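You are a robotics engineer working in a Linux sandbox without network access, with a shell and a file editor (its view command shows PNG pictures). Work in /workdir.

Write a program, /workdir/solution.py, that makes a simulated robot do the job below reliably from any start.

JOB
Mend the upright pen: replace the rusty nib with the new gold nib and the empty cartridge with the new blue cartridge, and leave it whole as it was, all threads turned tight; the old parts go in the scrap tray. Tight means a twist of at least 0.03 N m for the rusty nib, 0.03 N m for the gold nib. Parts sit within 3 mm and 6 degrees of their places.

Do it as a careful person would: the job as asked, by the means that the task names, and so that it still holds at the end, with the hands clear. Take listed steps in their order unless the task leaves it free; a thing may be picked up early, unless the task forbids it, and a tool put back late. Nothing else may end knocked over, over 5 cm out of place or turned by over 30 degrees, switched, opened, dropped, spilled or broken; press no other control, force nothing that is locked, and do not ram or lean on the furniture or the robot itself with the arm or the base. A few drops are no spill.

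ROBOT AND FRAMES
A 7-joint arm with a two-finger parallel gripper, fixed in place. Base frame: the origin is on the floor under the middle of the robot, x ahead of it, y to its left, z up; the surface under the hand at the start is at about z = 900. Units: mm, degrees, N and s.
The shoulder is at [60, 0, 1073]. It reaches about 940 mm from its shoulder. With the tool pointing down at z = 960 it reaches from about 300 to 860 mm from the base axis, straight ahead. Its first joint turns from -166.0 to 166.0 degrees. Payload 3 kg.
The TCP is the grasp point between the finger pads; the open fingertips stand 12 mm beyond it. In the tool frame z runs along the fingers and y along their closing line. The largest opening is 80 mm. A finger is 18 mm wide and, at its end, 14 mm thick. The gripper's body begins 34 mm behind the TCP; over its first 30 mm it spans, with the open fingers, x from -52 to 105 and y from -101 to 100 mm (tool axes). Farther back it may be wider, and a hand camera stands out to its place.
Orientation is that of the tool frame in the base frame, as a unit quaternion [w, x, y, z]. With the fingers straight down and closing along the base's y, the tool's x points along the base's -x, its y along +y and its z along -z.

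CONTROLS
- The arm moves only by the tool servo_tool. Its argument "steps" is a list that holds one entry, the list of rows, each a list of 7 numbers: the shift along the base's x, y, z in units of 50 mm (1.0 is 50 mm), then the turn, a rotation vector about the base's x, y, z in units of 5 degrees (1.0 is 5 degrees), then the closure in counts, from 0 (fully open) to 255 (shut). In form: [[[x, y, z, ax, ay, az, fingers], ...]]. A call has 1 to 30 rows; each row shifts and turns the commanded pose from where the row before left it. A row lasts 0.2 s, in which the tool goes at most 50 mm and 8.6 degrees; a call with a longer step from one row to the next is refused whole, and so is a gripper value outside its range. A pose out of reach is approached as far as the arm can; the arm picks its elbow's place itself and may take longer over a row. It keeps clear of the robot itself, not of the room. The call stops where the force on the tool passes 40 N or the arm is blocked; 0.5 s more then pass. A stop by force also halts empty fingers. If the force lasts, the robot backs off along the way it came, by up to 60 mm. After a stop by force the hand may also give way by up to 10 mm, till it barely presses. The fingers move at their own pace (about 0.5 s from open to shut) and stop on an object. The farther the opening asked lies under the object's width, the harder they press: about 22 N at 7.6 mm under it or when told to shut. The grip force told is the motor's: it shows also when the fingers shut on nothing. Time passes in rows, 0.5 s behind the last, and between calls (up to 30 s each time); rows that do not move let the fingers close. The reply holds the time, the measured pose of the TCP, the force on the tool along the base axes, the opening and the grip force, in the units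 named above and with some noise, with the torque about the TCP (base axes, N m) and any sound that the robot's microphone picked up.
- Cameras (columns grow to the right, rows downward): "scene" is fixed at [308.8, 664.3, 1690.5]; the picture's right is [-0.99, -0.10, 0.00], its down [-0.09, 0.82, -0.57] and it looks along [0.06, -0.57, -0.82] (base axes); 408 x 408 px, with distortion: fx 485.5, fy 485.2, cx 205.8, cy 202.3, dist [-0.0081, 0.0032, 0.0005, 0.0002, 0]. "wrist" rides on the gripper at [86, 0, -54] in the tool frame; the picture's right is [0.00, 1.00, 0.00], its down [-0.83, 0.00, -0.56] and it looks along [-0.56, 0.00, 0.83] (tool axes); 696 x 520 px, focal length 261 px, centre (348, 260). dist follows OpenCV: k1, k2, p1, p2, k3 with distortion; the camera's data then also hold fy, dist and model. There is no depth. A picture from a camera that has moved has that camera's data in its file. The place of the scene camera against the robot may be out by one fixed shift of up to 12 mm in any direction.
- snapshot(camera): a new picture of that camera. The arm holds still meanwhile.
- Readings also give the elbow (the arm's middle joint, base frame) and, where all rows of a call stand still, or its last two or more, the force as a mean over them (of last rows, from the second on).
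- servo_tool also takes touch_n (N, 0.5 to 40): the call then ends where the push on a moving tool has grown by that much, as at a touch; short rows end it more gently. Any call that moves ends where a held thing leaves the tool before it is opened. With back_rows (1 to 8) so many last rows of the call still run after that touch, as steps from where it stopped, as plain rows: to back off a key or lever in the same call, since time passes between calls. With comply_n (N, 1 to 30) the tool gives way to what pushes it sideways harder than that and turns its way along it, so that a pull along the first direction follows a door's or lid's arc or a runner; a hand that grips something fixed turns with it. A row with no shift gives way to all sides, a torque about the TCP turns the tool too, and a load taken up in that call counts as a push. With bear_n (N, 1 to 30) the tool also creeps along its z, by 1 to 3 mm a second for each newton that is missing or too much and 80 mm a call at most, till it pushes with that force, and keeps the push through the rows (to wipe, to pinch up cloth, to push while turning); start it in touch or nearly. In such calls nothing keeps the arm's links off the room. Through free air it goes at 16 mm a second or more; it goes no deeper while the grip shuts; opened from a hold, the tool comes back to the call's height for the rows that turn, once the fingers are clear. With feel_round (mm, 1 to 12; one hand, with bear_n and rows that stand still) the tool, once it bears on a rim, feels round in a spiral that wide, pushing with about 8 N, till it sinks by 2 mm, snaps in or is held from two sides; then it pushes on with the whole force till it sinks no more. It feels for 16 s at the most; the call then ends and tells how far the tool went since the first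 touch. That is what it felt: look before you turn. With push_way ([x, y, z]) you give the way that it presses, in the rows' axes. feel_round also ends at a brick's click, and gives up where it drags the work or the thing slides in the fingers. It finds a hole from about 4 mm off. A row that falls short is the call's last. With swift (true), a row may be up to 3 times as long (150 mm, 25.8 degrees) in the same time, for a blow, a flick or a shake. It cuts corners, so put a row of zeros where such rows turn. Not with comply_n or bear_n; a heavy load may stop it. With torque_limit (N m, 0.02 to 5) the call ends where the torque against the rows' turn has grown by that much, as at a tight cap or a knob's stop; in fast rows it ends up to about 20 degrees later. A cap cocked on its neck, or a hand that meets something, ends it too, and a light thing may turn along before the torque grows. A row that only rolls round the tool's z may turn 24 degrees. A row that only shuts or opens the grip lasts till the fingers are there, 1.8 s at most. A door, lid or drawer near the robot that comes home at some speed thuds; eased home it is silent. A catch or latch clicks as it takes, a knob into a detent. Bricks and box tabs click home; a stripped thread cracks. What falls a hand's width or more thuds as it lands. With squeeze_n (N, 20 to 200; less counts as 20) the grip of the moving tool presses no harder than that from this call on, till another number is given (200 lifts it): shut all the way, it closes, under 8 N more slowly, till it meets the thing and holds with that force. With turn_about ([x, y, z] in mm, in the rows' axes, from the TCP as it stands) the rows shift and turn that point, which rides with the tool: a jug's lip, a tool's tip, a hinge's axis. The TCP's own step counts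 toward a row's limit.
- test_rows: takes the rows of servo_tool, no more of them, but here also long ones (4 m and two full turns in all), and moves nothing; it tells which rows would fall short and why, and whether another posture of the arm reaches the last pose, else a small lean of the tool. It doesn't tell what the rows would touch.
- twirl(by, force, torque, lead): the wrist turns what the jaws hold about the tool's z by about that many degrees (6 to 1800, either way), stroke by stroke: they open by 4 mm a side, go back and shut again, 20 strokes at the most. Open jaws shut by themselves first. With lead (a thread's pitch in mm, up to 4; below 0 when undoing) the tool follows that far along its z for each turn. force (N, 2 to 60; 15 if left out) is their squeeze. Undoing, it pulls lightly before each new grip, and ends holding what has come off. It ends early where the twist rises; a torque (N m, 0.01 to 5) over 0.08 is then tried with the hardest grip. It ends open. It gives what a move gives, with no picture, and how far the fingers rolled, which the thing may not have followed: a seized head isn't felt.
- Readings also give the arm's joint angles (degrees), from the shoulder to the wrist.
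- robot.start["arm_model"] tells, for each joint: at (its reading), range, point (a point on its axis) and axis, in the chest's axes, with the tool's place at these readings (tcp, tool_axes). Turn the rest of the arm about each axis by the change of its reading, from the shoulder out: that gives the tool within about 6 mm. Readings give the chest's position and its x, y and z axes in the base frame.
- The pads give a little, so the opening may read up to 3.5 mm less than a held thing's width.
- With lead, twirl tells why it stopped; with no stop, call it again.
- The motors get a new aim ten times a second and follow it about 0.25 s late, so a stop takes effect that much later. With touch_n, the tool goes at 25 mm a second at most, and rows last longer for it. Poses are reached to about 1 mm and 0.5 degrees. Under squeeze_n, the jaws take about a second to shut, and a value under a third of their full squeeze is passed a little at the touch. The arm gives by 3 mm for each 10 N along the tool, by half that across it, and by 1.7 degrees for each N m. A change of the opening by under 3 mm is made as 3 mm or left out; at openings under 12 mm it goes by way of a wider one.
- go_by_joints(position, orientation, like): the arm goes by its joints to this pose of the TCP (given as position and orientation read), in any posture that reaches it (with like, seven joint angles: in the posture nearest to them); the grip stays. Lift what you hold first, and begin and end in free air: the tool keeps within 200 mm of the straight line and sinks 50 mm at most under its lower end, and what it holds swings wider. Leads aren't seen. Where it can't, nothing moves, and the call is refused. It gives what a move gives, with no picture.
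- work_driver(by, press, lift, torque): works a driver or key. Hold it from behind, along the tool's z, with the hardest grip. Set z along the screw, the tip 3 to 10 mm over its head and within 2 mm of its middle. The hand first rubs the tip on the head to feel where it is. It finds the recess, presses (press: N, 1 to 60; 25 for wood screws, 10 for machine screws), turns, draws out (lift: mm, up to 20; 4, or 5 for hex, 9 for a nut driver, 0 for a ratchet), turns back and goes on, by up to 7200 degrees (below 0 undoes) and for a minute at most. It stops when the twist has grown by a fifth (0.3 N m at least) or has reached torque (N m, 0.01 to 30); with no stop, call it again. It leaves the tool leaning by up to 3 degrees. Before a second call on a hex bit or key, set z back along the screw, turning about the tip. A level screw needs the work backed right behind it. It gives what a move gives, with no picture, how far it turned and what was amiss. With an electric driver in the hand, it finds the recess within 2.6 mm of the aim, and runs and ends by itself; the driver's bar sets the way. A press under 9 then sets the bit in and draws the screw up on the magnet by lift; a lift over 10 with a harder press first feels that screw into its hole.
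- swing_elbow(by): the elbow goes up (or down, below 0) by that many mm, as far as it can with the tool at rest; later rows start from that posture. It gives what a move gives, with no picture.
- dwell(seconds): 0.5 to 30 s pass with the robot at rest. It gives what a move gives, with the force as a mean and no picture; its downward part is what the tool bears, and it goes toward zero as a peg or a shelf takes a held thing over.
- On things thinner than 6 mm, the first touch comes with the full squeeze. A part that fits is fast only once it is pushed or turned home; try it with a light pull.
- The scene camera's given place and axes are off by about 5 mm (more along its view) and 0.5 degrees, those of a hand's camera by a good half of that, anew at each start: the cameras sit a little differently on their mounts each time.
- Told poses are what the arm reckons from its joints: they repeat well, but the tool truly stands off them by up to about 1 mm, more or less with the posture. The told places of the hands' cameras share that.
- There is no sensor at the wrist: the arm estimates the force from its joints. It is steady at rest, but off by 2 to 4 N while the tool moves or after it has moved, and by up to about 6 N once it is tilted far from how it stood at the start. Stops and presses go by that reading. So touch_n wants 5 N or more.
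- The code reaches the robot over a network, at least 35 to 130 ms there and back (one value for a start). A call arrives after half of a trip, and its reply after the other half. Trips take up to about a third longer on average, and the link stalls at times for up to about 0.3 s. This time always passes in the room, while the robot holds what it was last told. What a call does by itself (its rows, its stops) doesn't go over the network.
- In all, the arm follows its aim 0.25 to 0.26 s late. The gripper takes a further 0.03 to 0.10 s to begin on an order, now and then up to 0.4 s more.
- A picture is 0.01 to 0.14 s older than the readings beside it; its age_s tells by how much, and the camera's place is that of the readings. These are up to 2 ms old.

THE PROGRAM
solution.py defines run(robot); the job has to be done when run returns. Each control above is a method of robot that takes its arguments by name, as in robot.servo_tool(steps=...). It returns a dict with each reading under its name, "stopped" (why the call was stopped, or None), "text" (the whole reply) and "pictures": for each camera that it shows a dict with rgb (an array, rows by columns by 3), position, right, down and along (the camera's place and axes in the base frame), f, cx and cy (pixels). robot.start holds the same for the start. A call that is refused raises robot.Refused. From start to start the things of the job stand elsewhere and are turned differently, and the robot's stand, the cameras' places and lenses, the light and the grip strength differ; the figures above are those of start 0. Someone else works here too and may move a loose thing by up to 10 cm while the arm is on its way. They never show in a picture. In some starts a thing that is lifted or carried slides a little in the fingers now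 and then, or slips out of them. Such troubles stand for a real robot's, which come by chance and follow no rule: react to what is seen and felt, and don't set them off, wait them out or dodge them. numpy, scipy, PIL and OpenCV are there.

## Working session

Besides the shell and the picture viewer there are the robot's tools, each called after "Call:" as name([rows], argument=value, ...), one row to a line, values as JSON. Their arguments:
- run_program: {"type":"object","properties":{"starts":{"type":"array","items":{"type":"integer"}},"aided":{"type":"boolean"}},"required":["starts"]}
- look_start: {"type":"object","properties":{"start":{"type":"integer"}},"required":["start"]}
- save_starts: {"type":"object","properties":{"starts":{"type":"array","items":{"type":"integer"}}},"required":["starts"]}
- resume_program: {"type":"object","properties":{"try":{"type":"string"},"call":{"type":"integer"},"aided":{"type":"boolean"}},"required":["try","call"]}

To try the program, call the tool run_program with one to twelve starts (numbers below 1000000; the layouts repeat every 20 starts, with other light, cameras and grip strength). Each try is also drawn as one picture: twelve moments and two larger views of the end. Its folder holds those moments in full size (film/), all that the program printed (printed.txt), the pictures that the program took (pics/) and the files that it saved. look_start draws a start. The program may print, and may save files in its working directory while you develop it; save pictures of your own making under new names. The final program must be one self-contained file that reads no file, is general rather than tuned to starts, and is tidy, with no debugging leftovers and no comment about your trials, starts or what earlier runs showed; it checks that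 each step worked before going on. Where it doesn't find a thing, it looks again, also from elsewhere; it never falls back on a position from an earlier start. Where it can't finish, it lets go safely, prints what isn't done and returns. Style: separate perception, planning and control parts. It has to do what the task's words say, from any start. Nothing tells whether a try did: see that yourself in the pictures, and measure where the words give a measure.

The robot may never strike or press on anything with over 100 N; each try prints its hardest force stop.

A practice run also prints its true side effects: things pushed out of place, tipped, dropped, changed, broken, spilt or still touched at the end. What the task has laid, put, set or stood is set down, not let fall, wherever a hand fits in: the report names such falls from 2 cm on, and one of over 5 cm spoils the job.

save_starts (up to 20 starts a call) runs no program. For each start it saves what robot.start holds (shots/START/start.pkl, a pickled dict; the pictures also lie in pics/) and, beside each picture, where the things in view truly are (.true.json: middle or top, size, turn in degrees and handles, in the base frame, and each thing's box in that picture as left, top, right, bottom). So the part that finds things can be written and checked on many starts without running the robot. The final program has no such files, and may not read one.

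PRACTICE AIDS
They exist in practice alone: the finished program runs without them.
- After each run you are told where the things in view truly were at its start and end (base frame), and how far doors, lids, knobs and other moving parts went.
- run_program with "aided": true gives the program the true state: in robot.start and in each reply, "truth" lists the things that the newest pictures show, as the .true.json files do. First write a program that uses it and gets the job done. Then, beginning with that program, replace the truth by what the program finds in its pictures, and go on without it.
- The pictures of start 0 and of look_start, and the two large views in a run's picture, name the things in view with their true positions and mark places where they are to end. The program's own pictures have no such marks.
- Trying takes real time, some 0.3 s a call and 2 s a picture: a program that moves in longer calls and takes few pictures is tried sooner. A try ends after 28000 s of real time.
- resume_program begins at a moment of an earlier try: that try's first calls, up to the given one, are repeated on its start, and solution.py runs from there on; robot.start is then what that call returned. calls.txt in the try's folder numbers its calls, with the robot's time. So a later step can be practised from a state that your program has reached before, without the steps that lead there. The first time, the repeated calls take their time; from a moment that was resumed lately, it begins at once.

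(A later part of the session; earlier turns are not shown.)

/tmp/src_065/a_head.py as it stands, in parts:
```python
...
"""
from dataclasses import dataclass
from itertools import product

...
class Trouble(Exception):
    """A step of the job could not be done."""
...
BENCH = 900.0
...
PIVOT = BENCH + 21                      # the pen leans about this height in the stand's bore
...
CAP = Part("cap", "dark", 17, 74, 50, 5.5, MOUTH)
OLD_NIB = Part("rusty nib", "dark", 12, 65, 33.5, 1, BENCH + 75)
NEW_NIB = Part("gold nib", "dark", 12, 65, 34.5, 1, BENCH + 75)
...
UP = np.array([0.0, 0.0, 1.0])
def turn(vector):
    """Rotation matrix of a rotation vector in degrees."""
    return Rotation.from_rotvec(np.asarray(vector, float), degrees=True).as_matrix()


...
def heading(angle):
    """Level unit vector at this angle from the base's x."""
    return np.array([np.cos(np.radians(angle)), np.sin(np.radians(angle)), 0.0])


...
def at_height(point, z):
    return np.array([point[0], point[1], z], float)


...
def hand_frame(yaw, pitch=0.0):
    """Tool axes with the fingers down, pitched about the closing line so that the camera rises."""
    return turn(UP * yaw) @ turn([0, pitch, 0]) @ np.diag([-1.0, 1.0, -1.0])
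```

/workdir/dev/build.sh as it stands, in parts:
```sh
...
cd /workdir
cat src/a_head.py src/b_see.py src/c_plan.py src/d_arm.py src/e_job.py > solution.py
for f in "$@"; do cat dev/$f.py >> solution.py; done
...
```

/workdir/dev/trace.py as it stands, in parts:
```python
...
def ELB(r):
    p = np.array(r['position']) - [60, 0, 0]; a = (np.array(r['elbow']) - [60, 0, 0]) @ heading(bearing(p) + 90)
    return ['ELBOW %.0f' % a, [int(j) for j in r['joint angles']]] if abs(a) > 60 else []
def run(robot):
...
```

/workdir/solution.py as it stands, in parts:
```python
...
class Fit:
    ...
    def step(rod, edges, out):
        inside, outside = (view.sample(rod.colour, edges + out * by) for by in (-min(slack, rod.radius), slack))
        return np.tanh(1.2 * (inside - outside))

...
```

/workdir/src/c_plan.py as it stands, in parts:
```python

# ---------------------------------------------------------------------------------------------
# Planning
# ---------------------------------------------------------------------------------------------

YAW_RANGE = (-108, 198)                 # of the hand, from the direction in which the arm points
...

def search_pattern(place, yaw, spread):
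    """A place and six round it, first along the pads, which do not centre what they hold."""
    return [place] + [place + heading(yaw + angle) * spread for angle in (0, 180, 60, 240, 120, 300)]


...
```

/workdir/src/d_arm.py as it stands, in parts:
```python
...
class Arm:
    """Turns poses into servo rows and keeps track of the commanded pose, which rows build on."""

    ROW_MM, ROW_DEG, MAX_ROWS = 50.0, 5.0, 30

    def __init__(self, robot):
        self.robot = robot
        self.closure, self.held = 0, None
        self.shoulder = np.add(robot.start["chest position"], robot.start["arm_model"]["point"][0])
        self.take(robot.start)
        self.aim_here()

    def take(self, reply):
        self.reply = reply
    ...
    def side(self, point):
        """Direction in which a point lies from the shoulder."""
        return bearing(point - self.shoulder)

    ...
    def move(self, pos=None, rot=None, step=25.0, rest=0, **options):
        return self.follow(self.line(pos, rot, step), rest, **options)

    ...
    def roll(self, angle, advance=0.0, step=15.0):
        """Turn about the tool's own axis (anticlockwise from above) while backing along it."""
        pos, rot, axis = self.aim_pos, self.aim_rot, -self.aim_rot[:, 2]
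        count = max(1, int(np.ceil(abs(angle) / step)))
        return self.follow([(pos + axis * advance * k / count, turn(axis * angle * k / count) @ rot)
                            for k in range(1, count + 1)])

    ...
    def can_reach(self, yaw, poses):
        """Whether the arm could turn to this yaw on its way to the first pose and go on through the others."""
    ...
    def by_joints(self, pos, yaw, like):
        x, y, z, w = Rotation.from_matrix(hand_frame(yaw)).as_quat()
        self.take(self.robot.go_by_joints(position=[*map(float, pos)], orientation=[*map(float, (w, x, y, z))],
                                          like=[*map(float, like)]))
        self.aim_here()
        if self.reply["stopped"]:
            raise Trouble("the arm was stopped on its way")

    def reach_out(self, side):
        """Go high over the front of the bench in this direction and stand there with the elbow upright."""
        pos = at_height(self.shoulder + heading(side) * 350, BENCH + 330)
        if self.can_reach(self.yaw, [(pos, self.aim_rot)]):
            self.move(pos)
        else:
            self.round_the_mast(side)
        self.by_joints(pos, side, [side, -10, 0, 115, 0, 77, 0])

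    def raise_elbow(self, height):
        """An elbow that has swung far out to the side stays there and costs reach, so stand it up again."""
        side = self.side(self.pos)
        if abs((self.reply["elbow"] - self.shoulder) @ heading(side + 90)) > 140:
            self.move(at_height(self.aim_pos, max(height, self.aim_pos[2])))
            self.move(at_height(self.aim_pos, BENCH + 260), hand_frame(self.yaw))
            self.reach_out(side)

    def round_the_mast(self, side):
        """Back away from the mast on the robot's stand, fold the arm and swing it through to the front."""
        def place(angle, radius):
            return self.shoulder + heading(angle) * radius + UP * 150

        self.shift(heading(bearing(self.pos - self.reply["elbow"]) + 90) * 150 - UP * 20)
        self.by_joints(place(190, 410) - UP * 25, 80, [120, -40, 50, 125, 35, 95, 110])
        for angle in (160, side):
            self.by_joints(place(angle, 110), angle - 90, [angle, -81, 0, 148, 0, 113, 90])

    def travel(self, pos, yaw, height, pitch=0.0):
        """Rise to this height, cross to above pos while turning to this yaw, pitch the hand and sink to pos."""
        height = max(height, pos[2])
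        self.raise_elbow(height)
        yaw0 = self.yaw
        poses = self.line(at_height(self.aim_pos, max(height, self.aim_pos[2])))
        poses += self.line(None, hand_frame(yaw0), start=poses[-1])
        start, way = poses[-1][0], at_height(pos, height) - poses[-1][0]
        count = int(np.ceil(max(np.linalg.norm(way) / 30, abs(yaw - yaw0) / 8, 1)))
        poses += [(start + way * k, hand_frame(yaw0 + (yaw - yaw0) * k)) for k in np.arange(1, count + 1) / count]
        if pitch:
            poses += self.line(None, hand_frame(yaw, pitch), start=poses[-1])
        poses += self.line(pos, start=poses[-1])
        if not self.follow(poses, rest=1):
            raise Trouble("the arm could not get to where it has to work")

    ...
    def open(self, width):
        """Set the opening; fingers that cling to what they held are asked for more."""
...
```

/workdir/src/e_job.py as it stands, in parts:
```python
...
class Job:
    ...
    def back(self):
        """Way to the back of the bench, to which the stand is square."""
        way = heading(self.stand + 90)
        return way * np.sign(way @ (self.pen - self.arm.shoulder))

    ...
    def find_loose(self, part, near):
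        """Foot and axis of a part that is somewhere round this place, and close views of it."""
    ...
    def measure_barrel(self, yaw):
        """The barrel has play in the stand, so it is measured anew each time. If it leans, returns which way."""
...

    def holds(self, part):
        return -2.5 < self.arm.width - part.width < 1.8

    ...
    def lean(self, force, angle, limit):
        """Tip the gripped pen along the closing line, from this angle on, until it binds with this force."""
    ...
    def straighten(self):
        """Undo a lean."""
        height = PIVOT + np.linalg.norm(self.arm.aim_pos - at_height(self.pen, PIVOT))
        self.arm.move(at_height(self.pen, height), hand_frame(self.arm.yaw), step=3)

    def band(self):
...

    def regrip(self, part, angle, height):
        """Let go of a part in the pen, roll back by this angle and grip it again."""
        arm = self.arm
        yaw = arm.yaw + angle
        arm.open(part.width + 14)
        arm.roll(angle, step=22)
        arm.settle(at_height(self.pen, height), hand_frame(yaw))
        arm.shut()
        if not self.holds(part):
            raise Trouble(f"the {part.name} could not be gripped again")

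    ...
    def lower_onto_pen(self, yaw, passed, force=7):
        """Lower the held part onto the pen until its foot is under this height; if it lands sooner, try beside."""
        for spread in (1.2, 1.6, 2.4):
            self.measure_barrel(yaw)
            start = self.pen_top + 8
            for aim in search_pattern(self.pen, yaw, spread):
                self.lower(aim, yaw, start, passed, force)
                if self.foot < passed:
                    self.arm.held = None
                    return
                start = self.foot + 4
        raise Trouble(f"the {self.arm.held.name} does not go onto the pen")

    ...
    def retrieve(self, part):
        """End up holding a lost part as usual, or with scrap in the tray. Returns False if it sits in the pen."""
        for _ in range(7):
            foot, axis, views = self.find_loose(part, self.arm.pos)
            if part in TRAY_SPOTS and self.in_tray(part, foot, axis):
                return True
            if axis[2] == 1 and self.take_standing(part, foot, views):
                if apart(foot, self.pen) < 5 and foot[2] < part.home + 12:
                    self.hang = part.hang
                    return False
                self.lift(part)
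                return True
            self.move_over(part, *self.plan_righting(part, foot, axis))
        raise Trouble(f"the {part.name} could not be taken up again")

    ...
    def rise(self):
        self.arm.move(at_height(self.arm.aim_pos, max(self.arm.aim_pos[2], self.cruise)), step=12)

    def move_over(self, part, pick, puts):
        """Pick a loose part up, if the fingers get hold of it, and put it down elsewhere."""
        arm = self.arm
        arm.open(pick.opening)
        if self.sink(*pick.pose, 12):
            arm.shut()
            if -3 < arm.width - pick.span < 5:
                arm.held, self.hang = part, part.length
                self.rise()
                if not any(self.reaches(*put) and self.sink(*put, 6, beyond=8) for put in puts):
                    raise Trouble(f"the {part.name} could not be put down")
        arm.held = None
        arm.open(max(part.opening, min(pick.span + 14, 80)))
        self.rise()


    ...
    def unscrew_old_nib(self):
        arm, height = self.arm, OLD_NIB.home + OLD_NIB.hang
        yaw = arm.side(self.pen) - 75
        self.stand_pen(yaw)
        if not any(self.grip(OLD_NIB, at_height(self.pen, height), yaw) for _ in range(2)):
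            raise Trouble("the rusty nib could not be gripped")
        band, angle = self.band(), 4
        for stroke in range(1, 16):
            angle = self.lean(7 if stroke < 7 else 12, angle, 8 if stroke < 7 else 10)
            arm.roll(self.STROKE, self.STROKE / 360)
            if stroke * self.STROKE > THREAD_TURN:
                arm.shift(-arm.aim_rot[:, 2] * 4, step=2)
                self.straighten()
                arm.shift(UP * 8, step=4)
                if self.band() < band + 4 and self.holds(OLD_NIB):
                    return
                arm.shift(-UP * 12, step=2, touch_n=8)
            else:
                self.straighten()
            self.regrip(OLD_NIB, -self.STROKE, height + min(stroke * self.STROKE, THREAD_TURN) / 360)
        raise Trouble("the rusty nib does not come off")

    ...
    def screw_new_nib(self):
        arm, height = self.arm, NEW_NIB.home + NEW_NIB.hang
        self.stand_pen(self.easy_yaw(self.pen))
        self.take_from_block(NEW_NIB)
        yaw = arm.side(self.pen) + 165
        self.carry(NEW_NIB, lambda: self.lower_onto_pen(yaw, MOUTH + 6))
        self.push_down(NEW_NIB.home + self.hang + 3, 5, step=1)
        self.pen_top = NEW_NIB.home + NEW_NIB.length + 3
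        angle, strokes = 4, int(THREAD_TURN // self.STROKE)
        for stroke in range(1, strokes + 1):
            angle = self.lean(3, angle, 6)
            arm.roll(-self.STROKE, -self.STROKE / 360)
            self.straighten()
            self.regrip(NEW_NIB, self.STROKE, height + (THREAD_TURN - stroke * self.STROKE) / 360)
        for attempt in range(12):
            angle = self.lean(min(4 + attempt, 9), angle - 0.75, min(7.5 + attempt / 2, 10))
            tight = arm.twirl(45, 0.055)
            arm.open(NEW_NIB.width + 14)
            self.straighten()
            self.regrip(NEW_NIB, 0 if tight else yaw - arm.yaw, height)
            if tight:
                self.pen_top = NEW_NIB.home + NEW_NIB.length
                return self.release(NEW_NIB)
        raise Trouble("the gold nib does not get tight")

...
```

View /tmp/a.png

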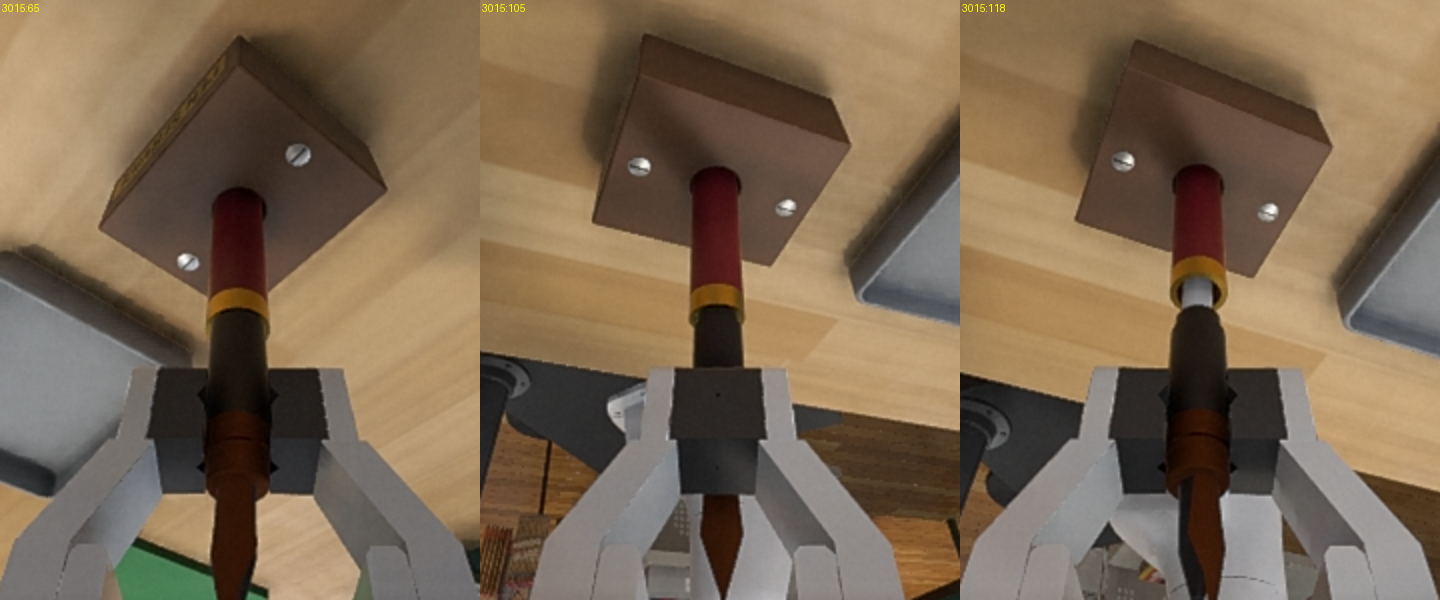

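```bash
cd /workdir; python3 - <<'E'
def sub(f, a, b):
    s = open('src/' + f).read(); assert s.count(a) == 1, (f, a, s.count(a)); open('src/' + f, 'w').write(s.replace(a, b))

s = open('src/d_arm.py').read()
a = s.index('    def reach_out(self, side):'); b = s.index('    def round_the_mast')
s = s[:a] + '''    def lookout(self, side):
        """A place high over the front of the bench in this direction."""
        return at_height(self.shoulder + heading(side) * 350, BENCH + 330)

    def reach_out(self, side):
        """Go from any posture to the lookout and stand there with the elbow upright."""
        if self.can_reach(self.yaw, [(self.lookout(side), self.aim_rot)]):
            self.move(self.lookout(side))
        else:
            self.round_the_mast(side)
        self.by_joints(self.lookout(side), side, [side, *self.UPRIGHT])

    def stand_tall(self, side):
        """As the arm works, its first and third joints creep apart until the elbow swings out; set them back."""
        if abs(self.reply["joint angles"][2]) > 12:
            self.travel(self.lookout(side), side, BENCH)
            with suppress(self.robot.Refused):
                self.by_joints(self.lookout(side), side, [side, *self.UPRIGHT])

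''' + s[b:]
s = s.replace("        self.raise_elbow(height)\n", "")
s = s.replace("    ROW_MM, ROW_DEG, MAX_ROWS = 50.0, 5.0, 30\n", "    ROW_MM, ROW_DEG, MAX_ROWS = 50.0, 5.0, 30\n    UPRIGHT = [-10, 0, 115, 0, 77, 0]   # the joints after the first\n")
s = s.replace("\n# ---------------------------------------------------------------------------------------------\n# Control: the arm", "\n\n# ---------------------------------------------------------------------------------------------\n# Control: the arm", 1)
open('src/d_arm.py', 'w').write(s)
sub('a_head.py', "from dataclasses import dataclass\n", "from contextlib import suppress\nfrom dataclasses import dataclass\n")

sub('c_plan.py', '''def search_pattern(place, yaw, spread):
    """A place and six round it, first along the pads, which do not centre what they hold."""
    return [place] + [place + heading(yaw + angle) * spread for angle in (0, 180, 60, 240, 120, 300)]
''', '''def search_pattern(place, yaw, step):
    """A place and eighteen round it on a lattice, first along the pads, which do not centre what they hold."""
    cells = [(i + j / 2, j * np.sqrt(0.75), 0) for i, j in product(range(-2, 3), repeat=2) if abs(i + j) <= 2]
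    return place + step * np.array(sorted(cells, key=lambda cell: np.hypot(cell[0], 1.3 * cell[1]))) @ turn(UP * yaw).T
''')
sub('e_job.py', '''        for spread in (1.2, 1.6, 2.4):
            self.measure_barrel(yaw)
            start = self.pen_top + 8
            for aim in search_pattern(self.pen, yaw, spread):
''', '''        for step in (1.5, 1.9):
            self.measure_barrel(yaw)
            start = self.pen_top + 8
            for aim in search_pattern(self.pen, yaw, step):
''')
sub('e_job.py', '''        """Undo a lean."""
        height = PIVOT + np.linalg.norm(self.arm.aim_pos - at_height(self.pen, PIVOT))
        self.arm.move(at_height(self.pen, height), hand_frame(self.arm.yaw), step=3)
''', '''        """Undo a lean; with open fingers, should the pen have slid out of them."""
        arm = self.arm
        height = PIVOT + np.linalg.norm(arm.aim_pos - at_height(self.pen, PIVOT))
        for _ in range(3):
            if arm.width < 2.5:
                arm.open(CAP.width + 14)
            if arm.move(at_height(self.pen, height), hand_frame(arm.yaw), step=3):
                return
        raise Trouble("the pen cannot be set upright")
''')
sub('e_job.py', '''    def regrip(self, part, angle, height):
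        """Let go of a part in the pen, roll back by this angle and grip it again."""
        arm = self.arm
        yaw = arm.yaw + angle
        arm.open(part.width + 14)
        arm.roll(angle, step=22)
''', '''    def regrip(self, part, yaw, height):
        """Let go of a part in the pen, roll back to this yaw and grip it again."""
        arm = self.arm
        arm.open(part.width + 14)
        arm.roll(yaw - arm.yaw, step=22)
''')
sub('e_job.py', "self.regrip(OLD_NIB, -self.STROKE, height", "self.regrip(OLD_NIB, yaw, height")
sub('e_job.py', "self.regrip(NEW_NIB, self.STROKE, height", "self.regrip(NEW_NIB, yaw, height")
sub('e_job.py', "self.regrip(NEW_NIB, 0 if tight else yaw - arm.yaw, height)", "self.regrip(NEW_NIB, arm.yaw if tight else yaw, height)")
sub('e_job.py', "angle, 8 if stroke < 7 else 10)", "angle, 7.5 if stroke < 7 else 10)")
sub('e_job.py', '''        for _ in range(7):
            foot, axis, views = self.find_loose(part, self.arm.pos)
''', '''        for _ in range(7):
            near = self.arm.pos
            self.limber()
            foot, axis, views = self.find_loose(part, near)
''')
sub('e_job.py', '''    def holds(self, part):''', '''    def limber(self):
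        """Bring the arm, with an empty hand, back into its best posture."""
        if self.pen is not None:
            self.arm.stand_tall(self.arm.side(self.pen))

    def holds(self, part):''')
sub('e_job.py', '''        try:
            step()
''', '''        try:
            job.limber()
            step()
''')
sub('e_job.py', "        self.rise()\n\n\n    def remove", "        self.rise()\n\n    def remove")
E
sh dev/build.sh; python3 -c "
from solution import *
print(search_pattern(np.zeros(3),0,1.5)[:,:2].round(1).tolist())"; sed -i 's/if abs(a) > 60 else/if abs(a) > 60 or abs(r["joint angles"][2]) > 45 else/' dev/trace.py; sh dev/build.sh trace; awk 'length>120{print FILENAME": "FNR": "length}' src/*.py
```

```text
[[0.0, 0.0], [-1.5, 0.0], [1.5, 0.0], [-0.8, 1.3], [-0.8, -1.3], [0.8, 1.3], [0.8, -1.3], [-2.2, 1.3], [-2.2, -1.3], [2.2, 1.3], [2.2, -1.3], [-3.0, 0.0], [3.0, 0.0], [0.0, 2.6], [0.0, -2.6], [-1.5, 2.6], [-1.5, -2.6], [1.5, 2.6], [1.5, -2.6]]
```

```bash
cd /workdir; python3 - <<'E'
def sub(f, a, b):
    s = open('src/' + f).read(); assert s.count(a) == 1, (f, a, s.count(a)); open('src/' + f, 'w').write(s.replace(a, b))
sub('d_arm.py', "def stand_tall(self, side):", "def stand_tall(self, side, height):")
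sub('d_arm.py', "            self.travel(self.lookout(side), side, BENCH)\n", "            self.travel(at_height(self.lookout(side), height), side, height)\n            self.move(self.lookout(side))\n")
sub('e_job.py', "self.arm.stand_tall(self.arm.side(self.pen))", "self.arm.stand_tall(self.arm.side(self.pen), self.cruise + 40)")
E
sh dev/build.sh trace
```

```text
(no output)
```

Call:
run_program(starts=[3011,3012,3014,3015,3018,3001,3002,3003,3006,3007,3008,3009])

```text
start 3011: the program ran to its end; ended at 661 s after 373 calls; force stops 0; side effects: none; picture: runs/072_start3011/film.png
truly, at the start (base frame, mm): blue cartridge middle [439.0, 445.0, 941.0], turned -79.0 degrees; gold nib middle [431.0, 489.0, 957.0], turned -79.0 degrees; pen cap middle [519.0, 310.0, 1017.0], turned -90.0 degrees; spares block middle [439.0, 445.0, 915.0], turned -79.0 degrees
truly, at the end (base frame, mm): pen cap middle [519.0, 310.0, 1017.0], turned -87.0 degrees; rusty nib middle [521.0, 176.0, 910.0], turned -150.0 degrees; empty cartridge middle [539.0, 126.0, 908.0], turned -136.0 degrees; scrap tray top [520.0, 160.0, 904.0], turned -90.0 degrees; pen barrel middle [520.0, 310.0, 943.0], turned -67.0 degrees; spares block middle [439.0, 444.0, 915.0], turned -80.0 degrees; scrap tray middle [520.0, 160.0, 909.0], turned -90.0 degrees; blank jotter middle [700.0, 395.0, 903.0], turned -94.0 degrees; blank jotter middle [700.0, 15.0, 903.0], turned -91.0 degrees
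truly, parts that move: maker bench drawer one slides from 0 (shut) to 331 (open) mm: 0 at the start, 0 to 0 on the way, 0 at the end; hot foil press ram slides from 0 (shut) to 36 (open) mm: -0 at the start, -0 to -0 on the way, -0 at the end; hot foil press power switch turns from -45 (shut) to 45 (open) degrees: -45 at the start, -45 to -45 on the way, -45 at the end; hot foil press die slides from 0 (shut) to 18 (open) mm: -0 at the start, -0 to -0 on the way, -0 at the end; hot foil press table slides from 0 (shut) to 130 (open) mm: 0 at the start, 0 to 0 on the way, 0 at the end
The pen is mended.

start 3012: the program ran to its end; ended at 309 s after 175 calls; force stops 0; side effects: none; picture: runs/072_start3012/film.png
truly, at the start (base frame, mm): blue cartridge middle [113.0, 657.0, 941.0], turned -44.0 degrees; gold nib middle [80.0, 688.0, 957.0], turned -44.0 degrees; pen cap middle [148.0, 515.0, 1017.0], turned -45.0 degrees; scrap tray top [255.0, 410.0, 904.0], turned -45.0 degrees; pen barrel middle [149.0, 516.0, 943.0], turned -45.0 degrees; scrap tray middle [255.0, 410.0, 909.0], turned -45.0 degrees
truly, at the end (base frame, mm): blue cartridge middle [112.0, 658.0, 941.0], turned -44.0 degrees; gold nib middle [79.0, 689.0, 957.0], turned -44.0 degrees; pen cap middle [144.0, 626.0, 955.0], turned 0.0 degrees; rusty nib middle [243.0, 421.0, 910.0], turned -86.0 degrees; empty cartridge middle [213.0, 576.0, 904.0], turned 125.0 degrees; scrap tray top [255.0, 410.0, 904.0], turned -45.0 degrees; pen barrel middle [148.0, 516.0, 943.0], turned -65.0 degrees; spares block middle [112.0, 658.0, 915.0], turned -44.0 degrees; scrap tray middle [255.0, 410.0, 909.0], turned -45.0 degrees; blank jotter middle [216.0, 704.0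, 903.0], turned -49.0 degrees; blank jotter middle [141.0, 778.0, 903.0], turned -42.0 degrees; maker bench drawer one middle [185.0, 517.0, 750.0], slid to 0.0 (shut 0.0, open 331.0); hot foil press ram middle [513.0, 696.0, 1086.0], slid to -0.0 (shut 0.0, open 36.0); blank jotter middle [484.0, 435.0, 903.0], turned -46.0 degrees; hot foil press die middle [513.0, 696.0, 969.0], slid to -0.0 (shut 0.0, open 18.0)
truly, parts that move: maker bench drawer one slides from 0 (shut) to 331 (open) mm: 0 at the start, 0 to 0 on the way, 0 at the end; hot foil press ram slides from 0 (shut) to 36 (open) mm: -0 at the start, -0 to -0 on the way, -0 at the end; hot foil press power switch turns from -45 (shut) to 45 (open) degrees: -45 at the start, -45 to -45 on the way, -45 at the end; hot foil press die slides from 0 (shut) to 18 (open) mm: -0 at the start, -0 to -0 on the way, -0 at the end; hot foil press table slides from 0 (shut) to 130 (open) mm: 0 at the start, 0 to 0 on the way, 0 at the end; maker bench drawer two slides from 0 (shut) to 331 (open) mm: 0 at the start, 0 to 0 on the way, 0 at the end
Stopped: the empty cartridge does not come off. Not done: scrapping the empty cartridge, fitting the blue cartridge, screwing the gold nib tight, putting the cap on.

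start 3014: the program ran to its end; ended at 651 s after 345 calls; force stops 0; side effects: none; picture: runs/072_start3014/film.png
truly, at the start (base frame, mm): blue cartridge middle [106.0, 493.0, 941.0], turned -72.0 degrees; gold nib middle [91.0, 536.0, 957.0], turned -72.0 degrees; pen cap middle [218.0, 515.0, 1017.0], turned -45.0 degrees; scrap tray top [325.0, 410.0, 904.0], turned -45.0 degrees; scrap tray middle [325.0, 410.0, 909.0], turned -45.0 degrees
truly, at the end (base frame, mm): pen cap middle [218.0, 515.0, 1017.0], turned -49.0 degrees; rusty nib middle [305.0, 421.0, 910.0], turned -91.0 degrees; empty cartridge middle [341.0, 399.0, 908.0], turned -98.0 degrees; scrap tray top [325.0, 410.0, 904.0], turned -45.0 degrees; pen barrel middle [219.0, 516.0, 943.0], turned -70.0 degrees; spares block middle [105.0, 492.0, 915.0], turned -72.0 degrees; scrap tray middle [325.0, 410.0, 909.0], turned -45.0 degrees; blank jotter middle [286.0, 704.0, 903.0], turned -49.0 degrees; blank jotter middle [212.0, 778.0, 903.0], turned -42.0 degrees; maker bench drawer one middle [256.0, 517.0, 750.0], slid to 0.0 (shut 0.0, open 331.0); blank jotter middle [555.0, 435.0, 903.0], turned -46.0 degrees; hot foil press power switch middle [460.0, 841.0, 986.0], turned to -45.0 degrees (shut -45.0, open 45.0); hot foil press die middle [583.0, 697.0, 969.0], slid to -0.0 (shut 0.0, open 18.0)
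truly, parts that move: maker bench drawer one slides from 0 (shut) to 331 (open) mm: 0 at the start, 0 to 0 on the way, 0 at the end; hot foil press ram slides from 0 (shut) to 36 (open) mm: -0 at the start, -0 to -0 on the way, -0 at the end; hot foil press power switch turns from -45 (shut) to 45 (open) degrees: -45 at the start, -45 to -45 on the way, -45 at the end; hot foil press die slides from 0 (shut) to 18 (open) mm: -0 at the start, -0 to -0 on the way, -0 at the end; hot foil press table slides from 0 (shut) to 130 (open) mm: 0 at the start, 0 to 0 on the way, 0 at the end; maker bench drawer two slides from 0 (shut) to 331 (open) mm: 0 at the start, 0 to 0 on the way, 0 at the end; hot foil press lever turns from 0 (shut) to 65 (open) degrees: -0 at the start, -0 to -0 on the way, -0 at the end
The pen is mended.

start 3015: the program ran to its end; ended at 640 s after 343 calls; force stops 0; side effects: none; picture: runs/072_start3015/film.png
truly, at the start (base frame, mm): blue cartridge middle [105.0, 603.0, 941.0], turned -73.0 degrees; gold nib middle [92.0, 646.0, 957.0], turned -73.0 degrees; pen cap middle [218.0, 445.0, 1017.0], turned -45.0 degrees; scrap tray top [325.0, 339.0, 904.0], turned -45.0 degrees; pen barrel middle [219.0, 445.0, 943.0], turned -45.0 degrees; spares block middle [105.0, 603.0, 915.0], turned -73.0 degrees; scrap tray middle [325.0, 339.0, 909.0], turned -45.0 degrees; blank jotter middle [286.0, 633.0, 903.0], turned -49.0 degrees; blank jotter middle [212.0, 707.0, 903.0], turned -42.0 degrees
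truly, at the end (base frame, mm): pen cap middle [218.0, 444.0, 1017.0], turned -51.0 degrees; rusty nib middle [298.0, 336.0, 910.0], turned 82.0 degrees; empty cartridge middle [340.0, 309.0, 908.0], turned 98.0 degrees; scrap tray top [325.0, 339.0, 904.0], turned -45.0 degrees; pen barrel middle [219.0, 445.0, 943.0], turned -73.0 degrees; scrap tray middle [325.0, 339.0, 909.0], turned -45.0 degrees; spares block middle [105.0, 603.0, 915.0], turned -73.0 degrees; blank jotter middle [286.0, 633.0, 903.0], turned -49.0 degrees; blank jotter middle [212.0, 707.0, 903.0], turned -42.0 degrees; maker bench drawer one middle [256.0, 447.0, 750.0], slid to 0.0 (shut 0.0, open 331.0); hot foil press ram middle [583.0, 626.0, 1086.0], slid to -0.0 (shut 0.0, open 36.0); blank jotter middle [555.0, 364.0, 903.0], turned -46.0 degrees; hot foil press power switch middle [460.0, 771.0, 986.0], turned to -45.0 degrees (shut -45.0, open 45.0); hot foil press die middle [583.0, 626.0, 969.0], slid to -0.0 (shut 0.0, open 18.0)
truly, parts that move: maker bench drawer one slides from 0 (shut) to 331 (open) mm: 0 at the start, 0 to 0 on the way, 0 at the end; hot foil press ram slides from 0 (shut) to 36 (open) mm: -0 at the start, -0 to -0 on the way, -0 at the end; hot foil press power switch turns from -45 (shut) to 45 (open) degrees: -45 at the start, -45 to -45 on the way, -45 at the end; hot foil press table slides from 0 (shut) to 130 (open) mm: 0 at the start, 0 to 0 on the way, 0 at the end; hot foil press die slides from 0 (shut) to 18 (open) mm: -0 at the start, -0 to -0 on the way, -0 at the end; maker bench drawer two slides from 0 (shut) to 331 (open) mm: 0 at the start, 0 to 0 on the way, 0 at the end
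The pen is mended.

start 3018: the program ran to its end; ended at 633 s after 354 calls; force stops 0; side effects: none; picture: runs/072_start3018/film.png
truly, at the start (base frame, mm): blue cartridge middle [383.0, 484.0, 941.0], turned -86.0 degrees; gold nib middle [380.0, 529.0, 957.0], turned -86.0 degrees; pen cap middle [369.0, 310.0, 1017.0], turned -90.0 degrees; scrap tray top [370.0, 160.0, 904.0], turned -90.0 degrees; spares block middle [383.0, 484.0, 915.0], turned -86.0 degrees; pen barrel middle [370.0, 310.0, 943.0], turned -90.0 degrees
truly, at the end (base frame, mm): pen cap middle [368.0, 311.0, 1017.0], turned -96.0 degrees; rusty nib middle [362.0, 180.0, 910.0], turned -139.0 degrees; empty cartridge middle [375.0, 142.0, 908.0], turned -137.0 degrees; scrap tray top [370.0, 161.0, 904.0], turned -90.0 degrees; pen barrel middle [370.0, 311.0, 943.0], turned -164.0 degrees; scrap tray middle [370.0, 161.0, 909.0], turned -90.0 degrees; spares block middle [384.0, 484.0, 915.0], turned -86.0 degrees; blank jotter middle [550.0, 395.0, 903.0], turned -94.0 degrees; blank jotter middle [550.0, 500.0, 903.0], turned -87.0 degrees; hot foil press ram middle [755.0, 180.0, 1086.0], slid to -0.0 (shut 0.0, open 36.0); blank jotter middle [550.0, 15.0, 903.0], turned -91.0 degrees; hot foil press power switch middle [770.0, 370.0, 986.0], turned to -45.0 degrees (shut -45.0, open 45.0); hot foil press die middle [755.0, 180.0, 969.0], slid to -0.0 (shut 0.0, open 18.0)
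truly, parts that move: maker bench drawer one slides from 0 (shut) to 331 (open) mm: 0 at the start, 0 to 0 on the way, 0 at the end; hot foil press ram slides from 0 (shut) to 36 (open) mm: -0 at the start, -0 to -0 on the way, -0 at the end; hot foil press die slides from 0 (shut) to 18 (open) mm: -0 at the start, -0 to -0 on the way, -0 at the end; hot foil press table slides from 0 (shut) to 130 (open) mm: 0 at the start, 0 to 0 on the way, 0 at the end; hot foil press power switch turns from -45 (shut) to 45 (open) degrees: -45 at the start, -45 to -45 on the way, -45 at the end
The pen is mended.

start 3001: the program ran to its end; ended at 620 s after 338 calls; force stops 0; side effects: none; picture: runs/072_start3001/film.png
truly, at the start (base frame, mm): blue cartridge middle [373.0, 480.0, 941.0], turned -84.0 degrees; gold nib middle [368.0, 525.0, 957.0], turned -84.0 degrees; pen cap middle [419.0, 360.0, 1017.0], turned -90.0 degrees; scrap tray top [420.0, 210.0, 904.0], turned -90.0 degrees; spares block middle [373.0, 480.0, 915.0], turned -84.0 degrees; pen barrel middle [420.0, 360.0, 943.0], turned -90.0 degrees
truly, at the end (base frame, mm): pen cap middle [418.0, 360.0, 1017.0], turned -96.0 degrees; rusty nib middle [417.0, 235.0, 910.0], turned -131.0 degrees; empty cartridge middle [426.0, 192.0, 908.0], turned -143.0 degrees; scrap tray top [420.0, 211.0, 904.0], turned -90.0 degrees; pen barrel middle [420.0, 360.0, 943.0], turned -119.0 degrees; spares block middle [374.0, 479.0, 915.0], turned -84.0 degrees; scrap tray middle [420.0, 211.0, 909.0], turned -90.0 degrees; blank jotter middle [600.0, 445.0, 903.0], turned -94.0 degrees; blank jotter middle [600.0, 550.0, 903.0], turned -87.0 degrees; blank jotter middle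 [600.0, 65.0, 903.0], turned -91.0 degrees
truly, parts that move: maker bench drawer one slides from 0 (shut) to 331 (open) mm: 0 at the start, 0 to 0 on the way, 0 at the end; hot foil press ram slides from 0 (shut) to 36 (open) mm: -0 at the start, -0 to -0 on the way, -0 at the end; hot foil press power switch turns from -45 (shut) to 45 (open) degrees: -45 at the start, -45 to -45 on the way, -45 at the end; hot foil press die slides from 0 (shut) to 18 (open) mm: -0 at the start, -0 to -0 on the way, -0 at the end; hot foil press table slides from 0 (shut) to 130 (open) mm: 0 at the start, 0 to 0 on the way, 0 at the end
The pen is mended.

start 3002: the program ran to its end; ended at 601 s after 331 calls; force stops 0; side effects: none; picture: runs/072_start3002/film.png
truly, at the start (base frame, mm): blue cartridge middle [327.0, 478.0, 941.0], turned -92.0 degrees; gold nib middle [328.0, 523.0, 957.0], turned -92.0 degrees; pen cap middle [369.0, 310.0, 1017.0], turned -90.0 degrees; scrap tray top [370.0, 160.0, 904.0], turned -90.0 degrees; spares block middle [327.0, 478.0, 915.0], turned -92.0 degrees; pen barrel middle [370.0, 310.0, 943.0], turned -90.0 degrees; blank jotter middle [550.0, 395.0, 903.0], turned -94.0 degrees; scrap tray middle [370.0, 160.0, 909.0], turned -90.0 degrees; blank jotter middle [550.0, 500.0, 903.0], turned -87.0 degrees
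truly, at the end (base frame, mm): pen cap middle [369.0, 310.0, 1017.0], turned -95.0 degrees; rusty nib middle [360.0, 181.0, 910.0], turned -141.0 degrees; empty cartridge middle [372.0, 144.0, 908.0], turned -138.0 degrees; scrap tray top [369.0, 161.0, 904.0], turned -90.0 degrees; pen barrel middle [370.0, 310.0, 943.0], turned -120.0 degrees; scrap tray middle [369.0, 161.0, 909.0], turned -90.0 degrees; spares block middle [327.0, 478.0, 915.0], turned -92.0 degrees; blank jotter middle [550.0, 395.0, 903.0], turned -94.0 degrees; blank jotter middle [550.0, 500.0, 903.0], turned -87.0 degrees; hot foil press ram middle [755.0, 180.0, 1086.0], slid to -0.0 (shut 0.0, open 36.0); blank jotter middle [550.0, 15.0, 903.0], turned -91.0 degrees; hot foil press die middle [755.0, 180.0, 969.0], slid to -0.0 (shut 0.0, open 18.0)
truly, parts that move: maker bench drawer one slides from 0 (shut) to 331 (open) mm: 0 at the start, 0 to 0 on the way, 0 at the end; hot foil press ram slides from 0 (shut) to 36 (open) mm: -0 at the start, -0 to -0 on the way, -0 at the end; hot foil press die slides from 0 (shut) to 18 (open) mm: -0 at the start, -0 to -0 on the way, -0 at the end; hot foil press table slides from 0 (shut) to 130 (open) mm: 0 at the start, 0 to 0 on the way, 0 at the end; hot foil press power switch turns from -45 (shut) to 45 (open) degrees: -45 at the start, -45 to -45 on the way, -45 at the end
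The pen is mended.

start 3003: the program ran to its end; ended at 621 s after 337 calls; force stops 0; side effects: none; picture: runs/072_start3003/film.png
truly, at the start (base frame, mm): blue cartridge middle [387.0, 383.0, 941.0], turned -74.0 degrees; gold nib middle [375.0, 426.0, 957.0], turned -74.0 degrees; pen cap middle [369.0, 260.0, 1017.0], turned -90.0 degrees; scrap tray top [392.0, 163.0, 904.0], turned -175.0 degrees; scrap tray middle [392.0, 163.0, 909.0], turned -175.0 degrees; pen barrel middle [370.0, 260.0, 943.0], turned -90.0 degrees; blank jotter middle [550.0, -35.0, 903.0], turned -91.0 degrees; hot foil press lever middle [743.0, 23.0, 1222.0], turned to -0.0 degrees (shut 0.0, open 65.0); hot foil press ram middle [755.0, 130.0, 1086.0], slid to -0.0 (shut 0.0, open 36.0); spares block middle [387.0, 383.0, 915.0], turned -74.0 degrees; padded envelope middle [525.0, -195.0, 903.0], turned -88.0 degrees; blank jotter middle [550.0, 345.0, 903.0], turned -94.0 degrees
truly, at the end (base frame, mm): pen cap middle [368.0, 260.0, 1017.0], turned -96.0 degrees; rusty nib middle [429.0, 173.0, 910.0], turned 38.0 degrees; empty cartridge middle [375.0, 161.0, 908.0], turned -145.0 degrees; scrap tray top [392.0, 163.0, 904.0], turned -175.0 degrees; pen barrel middle [369.0, 260.0, 943.0], turned -74.0 degrees; scrap tray middle [392.0, 163.0, 909.0], turned -175.0 degrees; spares block middle [388.0, 383.0, 915.0], turned -74.0 degrees; blank jotter middle [550.0, 345.0, 903.0], turned -94.0 degrees; blank jotter middle [550.0, 450.0, 903.0], turned -87.0 degrees; maker bench drawer one middle [396.0, 235.0, 750.0], slid to 0.0 (shut 0.0, open 331.0); hot foil press ram middle [755.0, 130.0, 1086.0], slid to -0.0 (shut 0.0, open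 36.0); blank jotter middle [550.0, -35.0, 903.0], turned -91.0 degrees; hot foil press power switch middle [770.0, 320.0, 986.0], turned to -45.0 degrees (shut -45.0, open 45.0); hot foil press die middle [755.0, 130.0, 969.0], slid to -0.0 (shut 0.0, open 18.0); hot foil press lever middle [743.0, 23.0, 1222.0], turned to -0.0 degrees (shut 0.0, open 65.0)
truly, parts that move: hot foil press lever turns from 0 (shut) to 65 (open) degrees: -0 at the start, -0 to -0 on the way, -0 at the end; hot foil press ram slides from 0 (shut) to 36 (open) mm: -0 at the start, -0 to -0 on the way, -0 at the end; maker bench drawer one slides from 0 (shut) to 331 (open) mm: 0 at the start, 0 to 0 on the way, 0 at the end; hot foil press die slides from 0 (shut) to 18 (open) mm: -0 at the start, -0 to -0 on the way, -0 at the end; hot foil press table slides from 0 (shut) to 130 (open) mm: 0 at the start, 0 to 0 on the way, 0 at the end; hot foil press power switch turns from -45 (shut) to 45 (open) degrees: -45 at the start, -45 to -45 on the way, -45 at the end; maker bench drawer two slides from 0 (shut) to 331 (open) mm: 0 at the start, 0 to 0 on the way, 0 at the end
The pen is mended.

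start 3006: the program ran to its end; ended at 625 s after 337 calls; force stops 0; side effects: none; picture: runs/072_start3006/film.png
truly, at the start (base frame, mm): blue cartridge middle [393.0, 298.0, 941.0], turned -90.0 degrees; gold nib middle [392.0, 343.0, 957.0], turned -90.0 degrees; pen cap middle [419.0, 160.0, 1017.0], turned -90.0 degrees; scrap tray top [420.0, 10.0, 904.0], turned -90.0 degrees; spares block middle [393.0, 298.0, 915.0], turned -90.0 degrees; pen barrel middle [420.0, 160.0, 943.0], turned -90.0 degrees; blank jotter middle [600.0, 350.0, 903.0], turned -87.0 degrees
truly, at the end (base frame, mm): pen cap middle [419.0, 160.0, 1017.0], turned -97.0 degrees; rusty nib middle [407.0, 30.0, 910.0], turned -139.0 degrees; empty cartridge middle [424.0, -11.0, 908.0], turned -136.0 degrees; scrap tray top [420.0, 10.0, 904.0], turned -90.0 degrees; pen barrel middle [420.0, 160.0, 943.0], turned -71.0 degrees; spares block middle [394.0, 299.0, 915.0], turned -89.0 degrees; scrap tray middle [420.0, 10.0, 909.0], turned -90.0 degrees; blank jotter middle [600.0, 245.0, 903.0], turned -94.0 degrees; blank jotter middle [600.0, 350.0, 903.0], turned -87.0 degrees; hot foil press ram middle [805.0, 30.0, 1086.0], slid to -0.0 (shut 0.0, open 36.0); blank jotter middle [600.0, -135.0, 903.0], turned -91.0 degrees; hot foil press power switch middle [820.0, 220.0, 986.0], turned to -45.0 degrees (shut -45.0, open 45.0); hot foil press die middle [805.0, 30.0, 969.0], slid to -0.0 (shut 0.0, open 18.0)
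truly, parts that move: maker bench drawer one slides from 0 (shut) to 331 (open) mm: 0 at the start, 0 to 0 on the way, 0 at the end; hot foil press ram slides from 0 (shut) to 36 (open) mm: -0 at the start, -0 to -0 on the way, -0 at the end; hot foil press power switch turns from -45 (shut) to 45 (open) degrees: -45 at the start, -45 to -45 on the way, -45 at the end; hot foil press die slides from 0 (shut) to 18 (open) mm: -0 at the start, -0 to -0 on the way, -0 at the end; hot foil press table slides from 0 (shut) to 130 (open) mm: 0 at the start, 0 to 0 on the way, 0 at the end
The pen is mended.

start 3007: the program ran to its end; ended at 650 s after 356 calls; force stops 0; side effects: none; picture: runs/072_start3007/film.png
truly, at the start (base frame, mm): blue cartridge middle [60.0, 584.0, 941.0], turned -43.0 degrees; gold nib middle [27.0, 615.0, 957.0], turned -43.0 degrees; pen cap middle [183.0, 480.0, 1017.0], turned -45.0 degrees; scrap tray top [290.0, 375.0, 904.0], turned -45.0 degrees; scrap tray middle [290.0, 375.0, 909.0], turned -45.0 degrees; pen barrel middle [184.0, 481.0, 943.0], turned -45.0 degrees; blank jotter middle [520.0, 400.0, 903.0], turned -46.0 degrees; padded envelope middle [615.0, 269.0, 903.0], turned -43.0 degrees
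truly, at the end (base frame, mm): pen cap middle [183.0, 480.0, 1017.0], turned -47.0 degrees; rusty nib middle [273.0, 377.0, 910.0], turned 95.0 degrees; empty cartridge middle [305.0, 360.0, 908.0], turned 83.0 degrees; scrap tray top [290.0, 375.0, 904.0], turned -45.0 degrees; pen barrel middle [183.0, 481.0, 943.0], turned 109.0 degrees; spares block middle [59.0, 584.0, 915.0], turned -43.0 degrees; scrap tray middle [290.0, 375.0, 909.0], turned -45.0 degrees; blank jotter middle [251.0, 668.0, 903.0], turned -49.0 degrees; blank jotter middle [177.0, 742.0, 903.0], turned -42.0 degrees; maker bench drawer one middle [220.0, 482.0, 750.0], slid to 0.0 (shut 0.0, open 331.0); hot foil press ram middle [548.0, 661.0, 1086.0], slid to -0.0 (shut 0.0, open 36.0); blank jotter middle [520.0, 400.0, 903.0], turned -46.0 degrees; hot foil press die middle [548.0, 661.0, 969.0], slid to -0.0 (shut 0.0, open 18.0); hot foil press lever middle [615.0, 577.0, 1222.0], turned to -0.0 degrees (shut 0.0, open 65.0)
truly, parts that move: maker bench drawer one slides from 0 (shut) to 331 (open) mm: 0 at the start, 0 to 0 on the way, 0 at the end; hot foil press ram slides from 0 (shut) to 36 (open) mm: -0 at the start, -0 to -0 on the way, -0 at the end; hot foil press power switch turns from -45 (shut) to 45 (open) degrees: -45 at the start, -45 to -45 on the way, -45 at the end; hot foil press die slides from 0 (shut) to 18 (open) mm: -0 at the start, -0 to -0 on the way, -0 at the end; hot foil press table slides from 0 (shut) to 130 (open) mm: 0 at the start, 0 to 0 on the way, 0 at the end; maker bench drawer two slides from 0 (shut) to 331 (open) mm: 0 at the start, 0 to 0 on the way, 0 at the end; hot foil press lever turns from 0 (shut) to 65 (open) degrees: -0 at the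 start, -0 to -0 on the way, -0 at the end
The pen is mended.

start 3008: the program ran to its end; ended at 636 s after 341 calls; force stops 0; side effects: none; picture: runs/072_start3008/film.png
truly, at the start (base frame, mm): blue cartridge middle [56.0, 557.0, 941.0], turned -43.0 degrees; gold nib middle [23.0, 587.0, 957.0], turned -43.0 degrees; pen cap middle [183.0, 551.0, 1017.0], turned -45.0 degrees; scrap tray top [290.0, 445.0, 904.0], turned -45.0 degrees; scrap tray middle [290.0, 445.0, 909.0], turned -45.0 degrees; pen barrel middle [184.0, 552.0, 943.0], turned -45.0 degrees
truly, at the end (base frame, mm): pen cap middle [183.0, 550.0, 1017.0], turned -41.0 degrees; rusty nib middle [276.0, 473.0, 910.0], turned 89.0 degrees; empty cartridge middle [304.0, 436.0, 908.0], turned -92.0 degrees; scrap tray top [290.0, 445.0, 904.0], turned -45.0 degrees; pen barrel middle [184.0, 551.0, 943.0], turned -70.0 degrees; spares block middle [56.0, 557.0, 915.0], turned -42.0 degrees; scrap tray middle [290.0, 445.0, 909.0], turned -45.0 degrees; blank jotter middle [251.0, 739.0, 903.0], turned -49.0 degrees; blank jotter middle [177.0, 813.0, 903.0], turned -42.0 degrees; maker bench drawer one middle [220.0, 553.0, 750.0], slid to 0.0 (shut 0.0, open 331.0); hot foil press ram middle [548.0, 732.0, 1086.0], slid to -0.0 (shut 0.0, open 36.0); blank jotter middle [520.0, 470.0, 903.0], turned -46.0 degrees; hot foil press die middle [548.0, 732.0, 969.0], slid to -0.0 (shut 0.0, open 18.0); hot foil press lever middle [615.0, 647.0, 1222.0], turned to -0.0 degrees (shut 0.0, open 65.0)
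truly, parts that move: maker bench drawer one slides from 0 (shut) to 331 (open) mm: 0 at the start, 0 to 0 on the way, 0 at the end; hot foil press ram slides from 0 (shut) to 36 (open) mm: -0 at the start, -0 to -0 on the way, -0 at the end; hot foil press power switch turns from -45 (shut) to 45 (open) degrees: -45 at the start, -45 to -45 on the way, -45 at the end; hot foil press die slides from 0 (shut) to 18 (open) mm: -0 at the start, -0 to -0 on the way, -0 at the end; hot foil press table slides from 0 (shut) to 130 (open) mm: 0 at the start, 0 to 0 on the way, 0 at the end; maker bench drawer two slides from 0 (shut) to 331 (open) mm: 0 at the start, 0 to 0 on the way, 0 at the end; hot foil press lever turns from 0 (shut) to 65 (open) degrees: -0 at the start, -0 to -0 on the way, -0 at the end
The pen is mended.

start 3009: the program ran to its end; ended at 628 s after 345 calls; force stops 0; side effects: none; picture: runs/072_start3009/film.png
truly, at the start (base frame, mm): blue cartridge middle [43.0, 549.0, 941.0], turned -16.0 degrees; gold nib middle [0.0, 561.0, 957.0], turned -16.0 degrees; pen cap middle [183.0, 480.0, 1017.0], turned -45.0 degrees; scrap tray top [290.0, 375.0, 904.0], turned -45.0 degrees; spares block middle [43.0, 549.0, 915.0], turned -16.0 degrees; pen barrel middle [184.0, 481.0, 943.0], turned -45.0 degrees
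truly, at the end (base frame, mm): pen cap middle [183.0, 480.0, 1017.0], turned -49.0 degrees; rusty nib middle [269.0, 401.0, 910.0], turned 86.0 degrees; empty cartridge middle [308.0, 362.0, 908.0], turned -97.0 degrees; scrap tray top [290.0, 375.0, 904.0], turned -45.0 degrees; pen barrel middle [184.0, 481.0, 943.0], turned -70.0 degrees; spares block middle [42.0, 549.0, 915.0], turned -15.0 degrees; scrap tray middle [290.0, 375.0, 909.0], turned -45.0 degrees; blank jotter middle [251.0, 668.0, 903.0], turned -49.0 degrees; blank jotter middle [177.0, 742.0, 903.0], turned -42.0 degrees; blank jotter middle [520.0, 400.0, 903.0], turned -46.0 degrees
truly, parts that move: maker bench drawer one slides from 0 (shut) to 331 (open) mm: 0 at the start, 0 to 0 on the way, 0 at the end; hot foil press power switch turns from -45 (shut) to 45 (open) degrees: -45 at the start, -45 to -45 on the way, -45 at the end; hot foil press die slides from 0 (shut) to 18 (open) mm: -0 at the start, -0 to -0 on the way, -0 at the end; hot foil press table slides from 0 (shut) to 130 (open) mm: 0 at the start, 0 to 0 on the way, 0 at the end; hot foil press ram slides from 0 (shut) to 36 (open) mm: -0 at the start, -0 to -0 on the way, -0 at the end
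The pen is mended.
```

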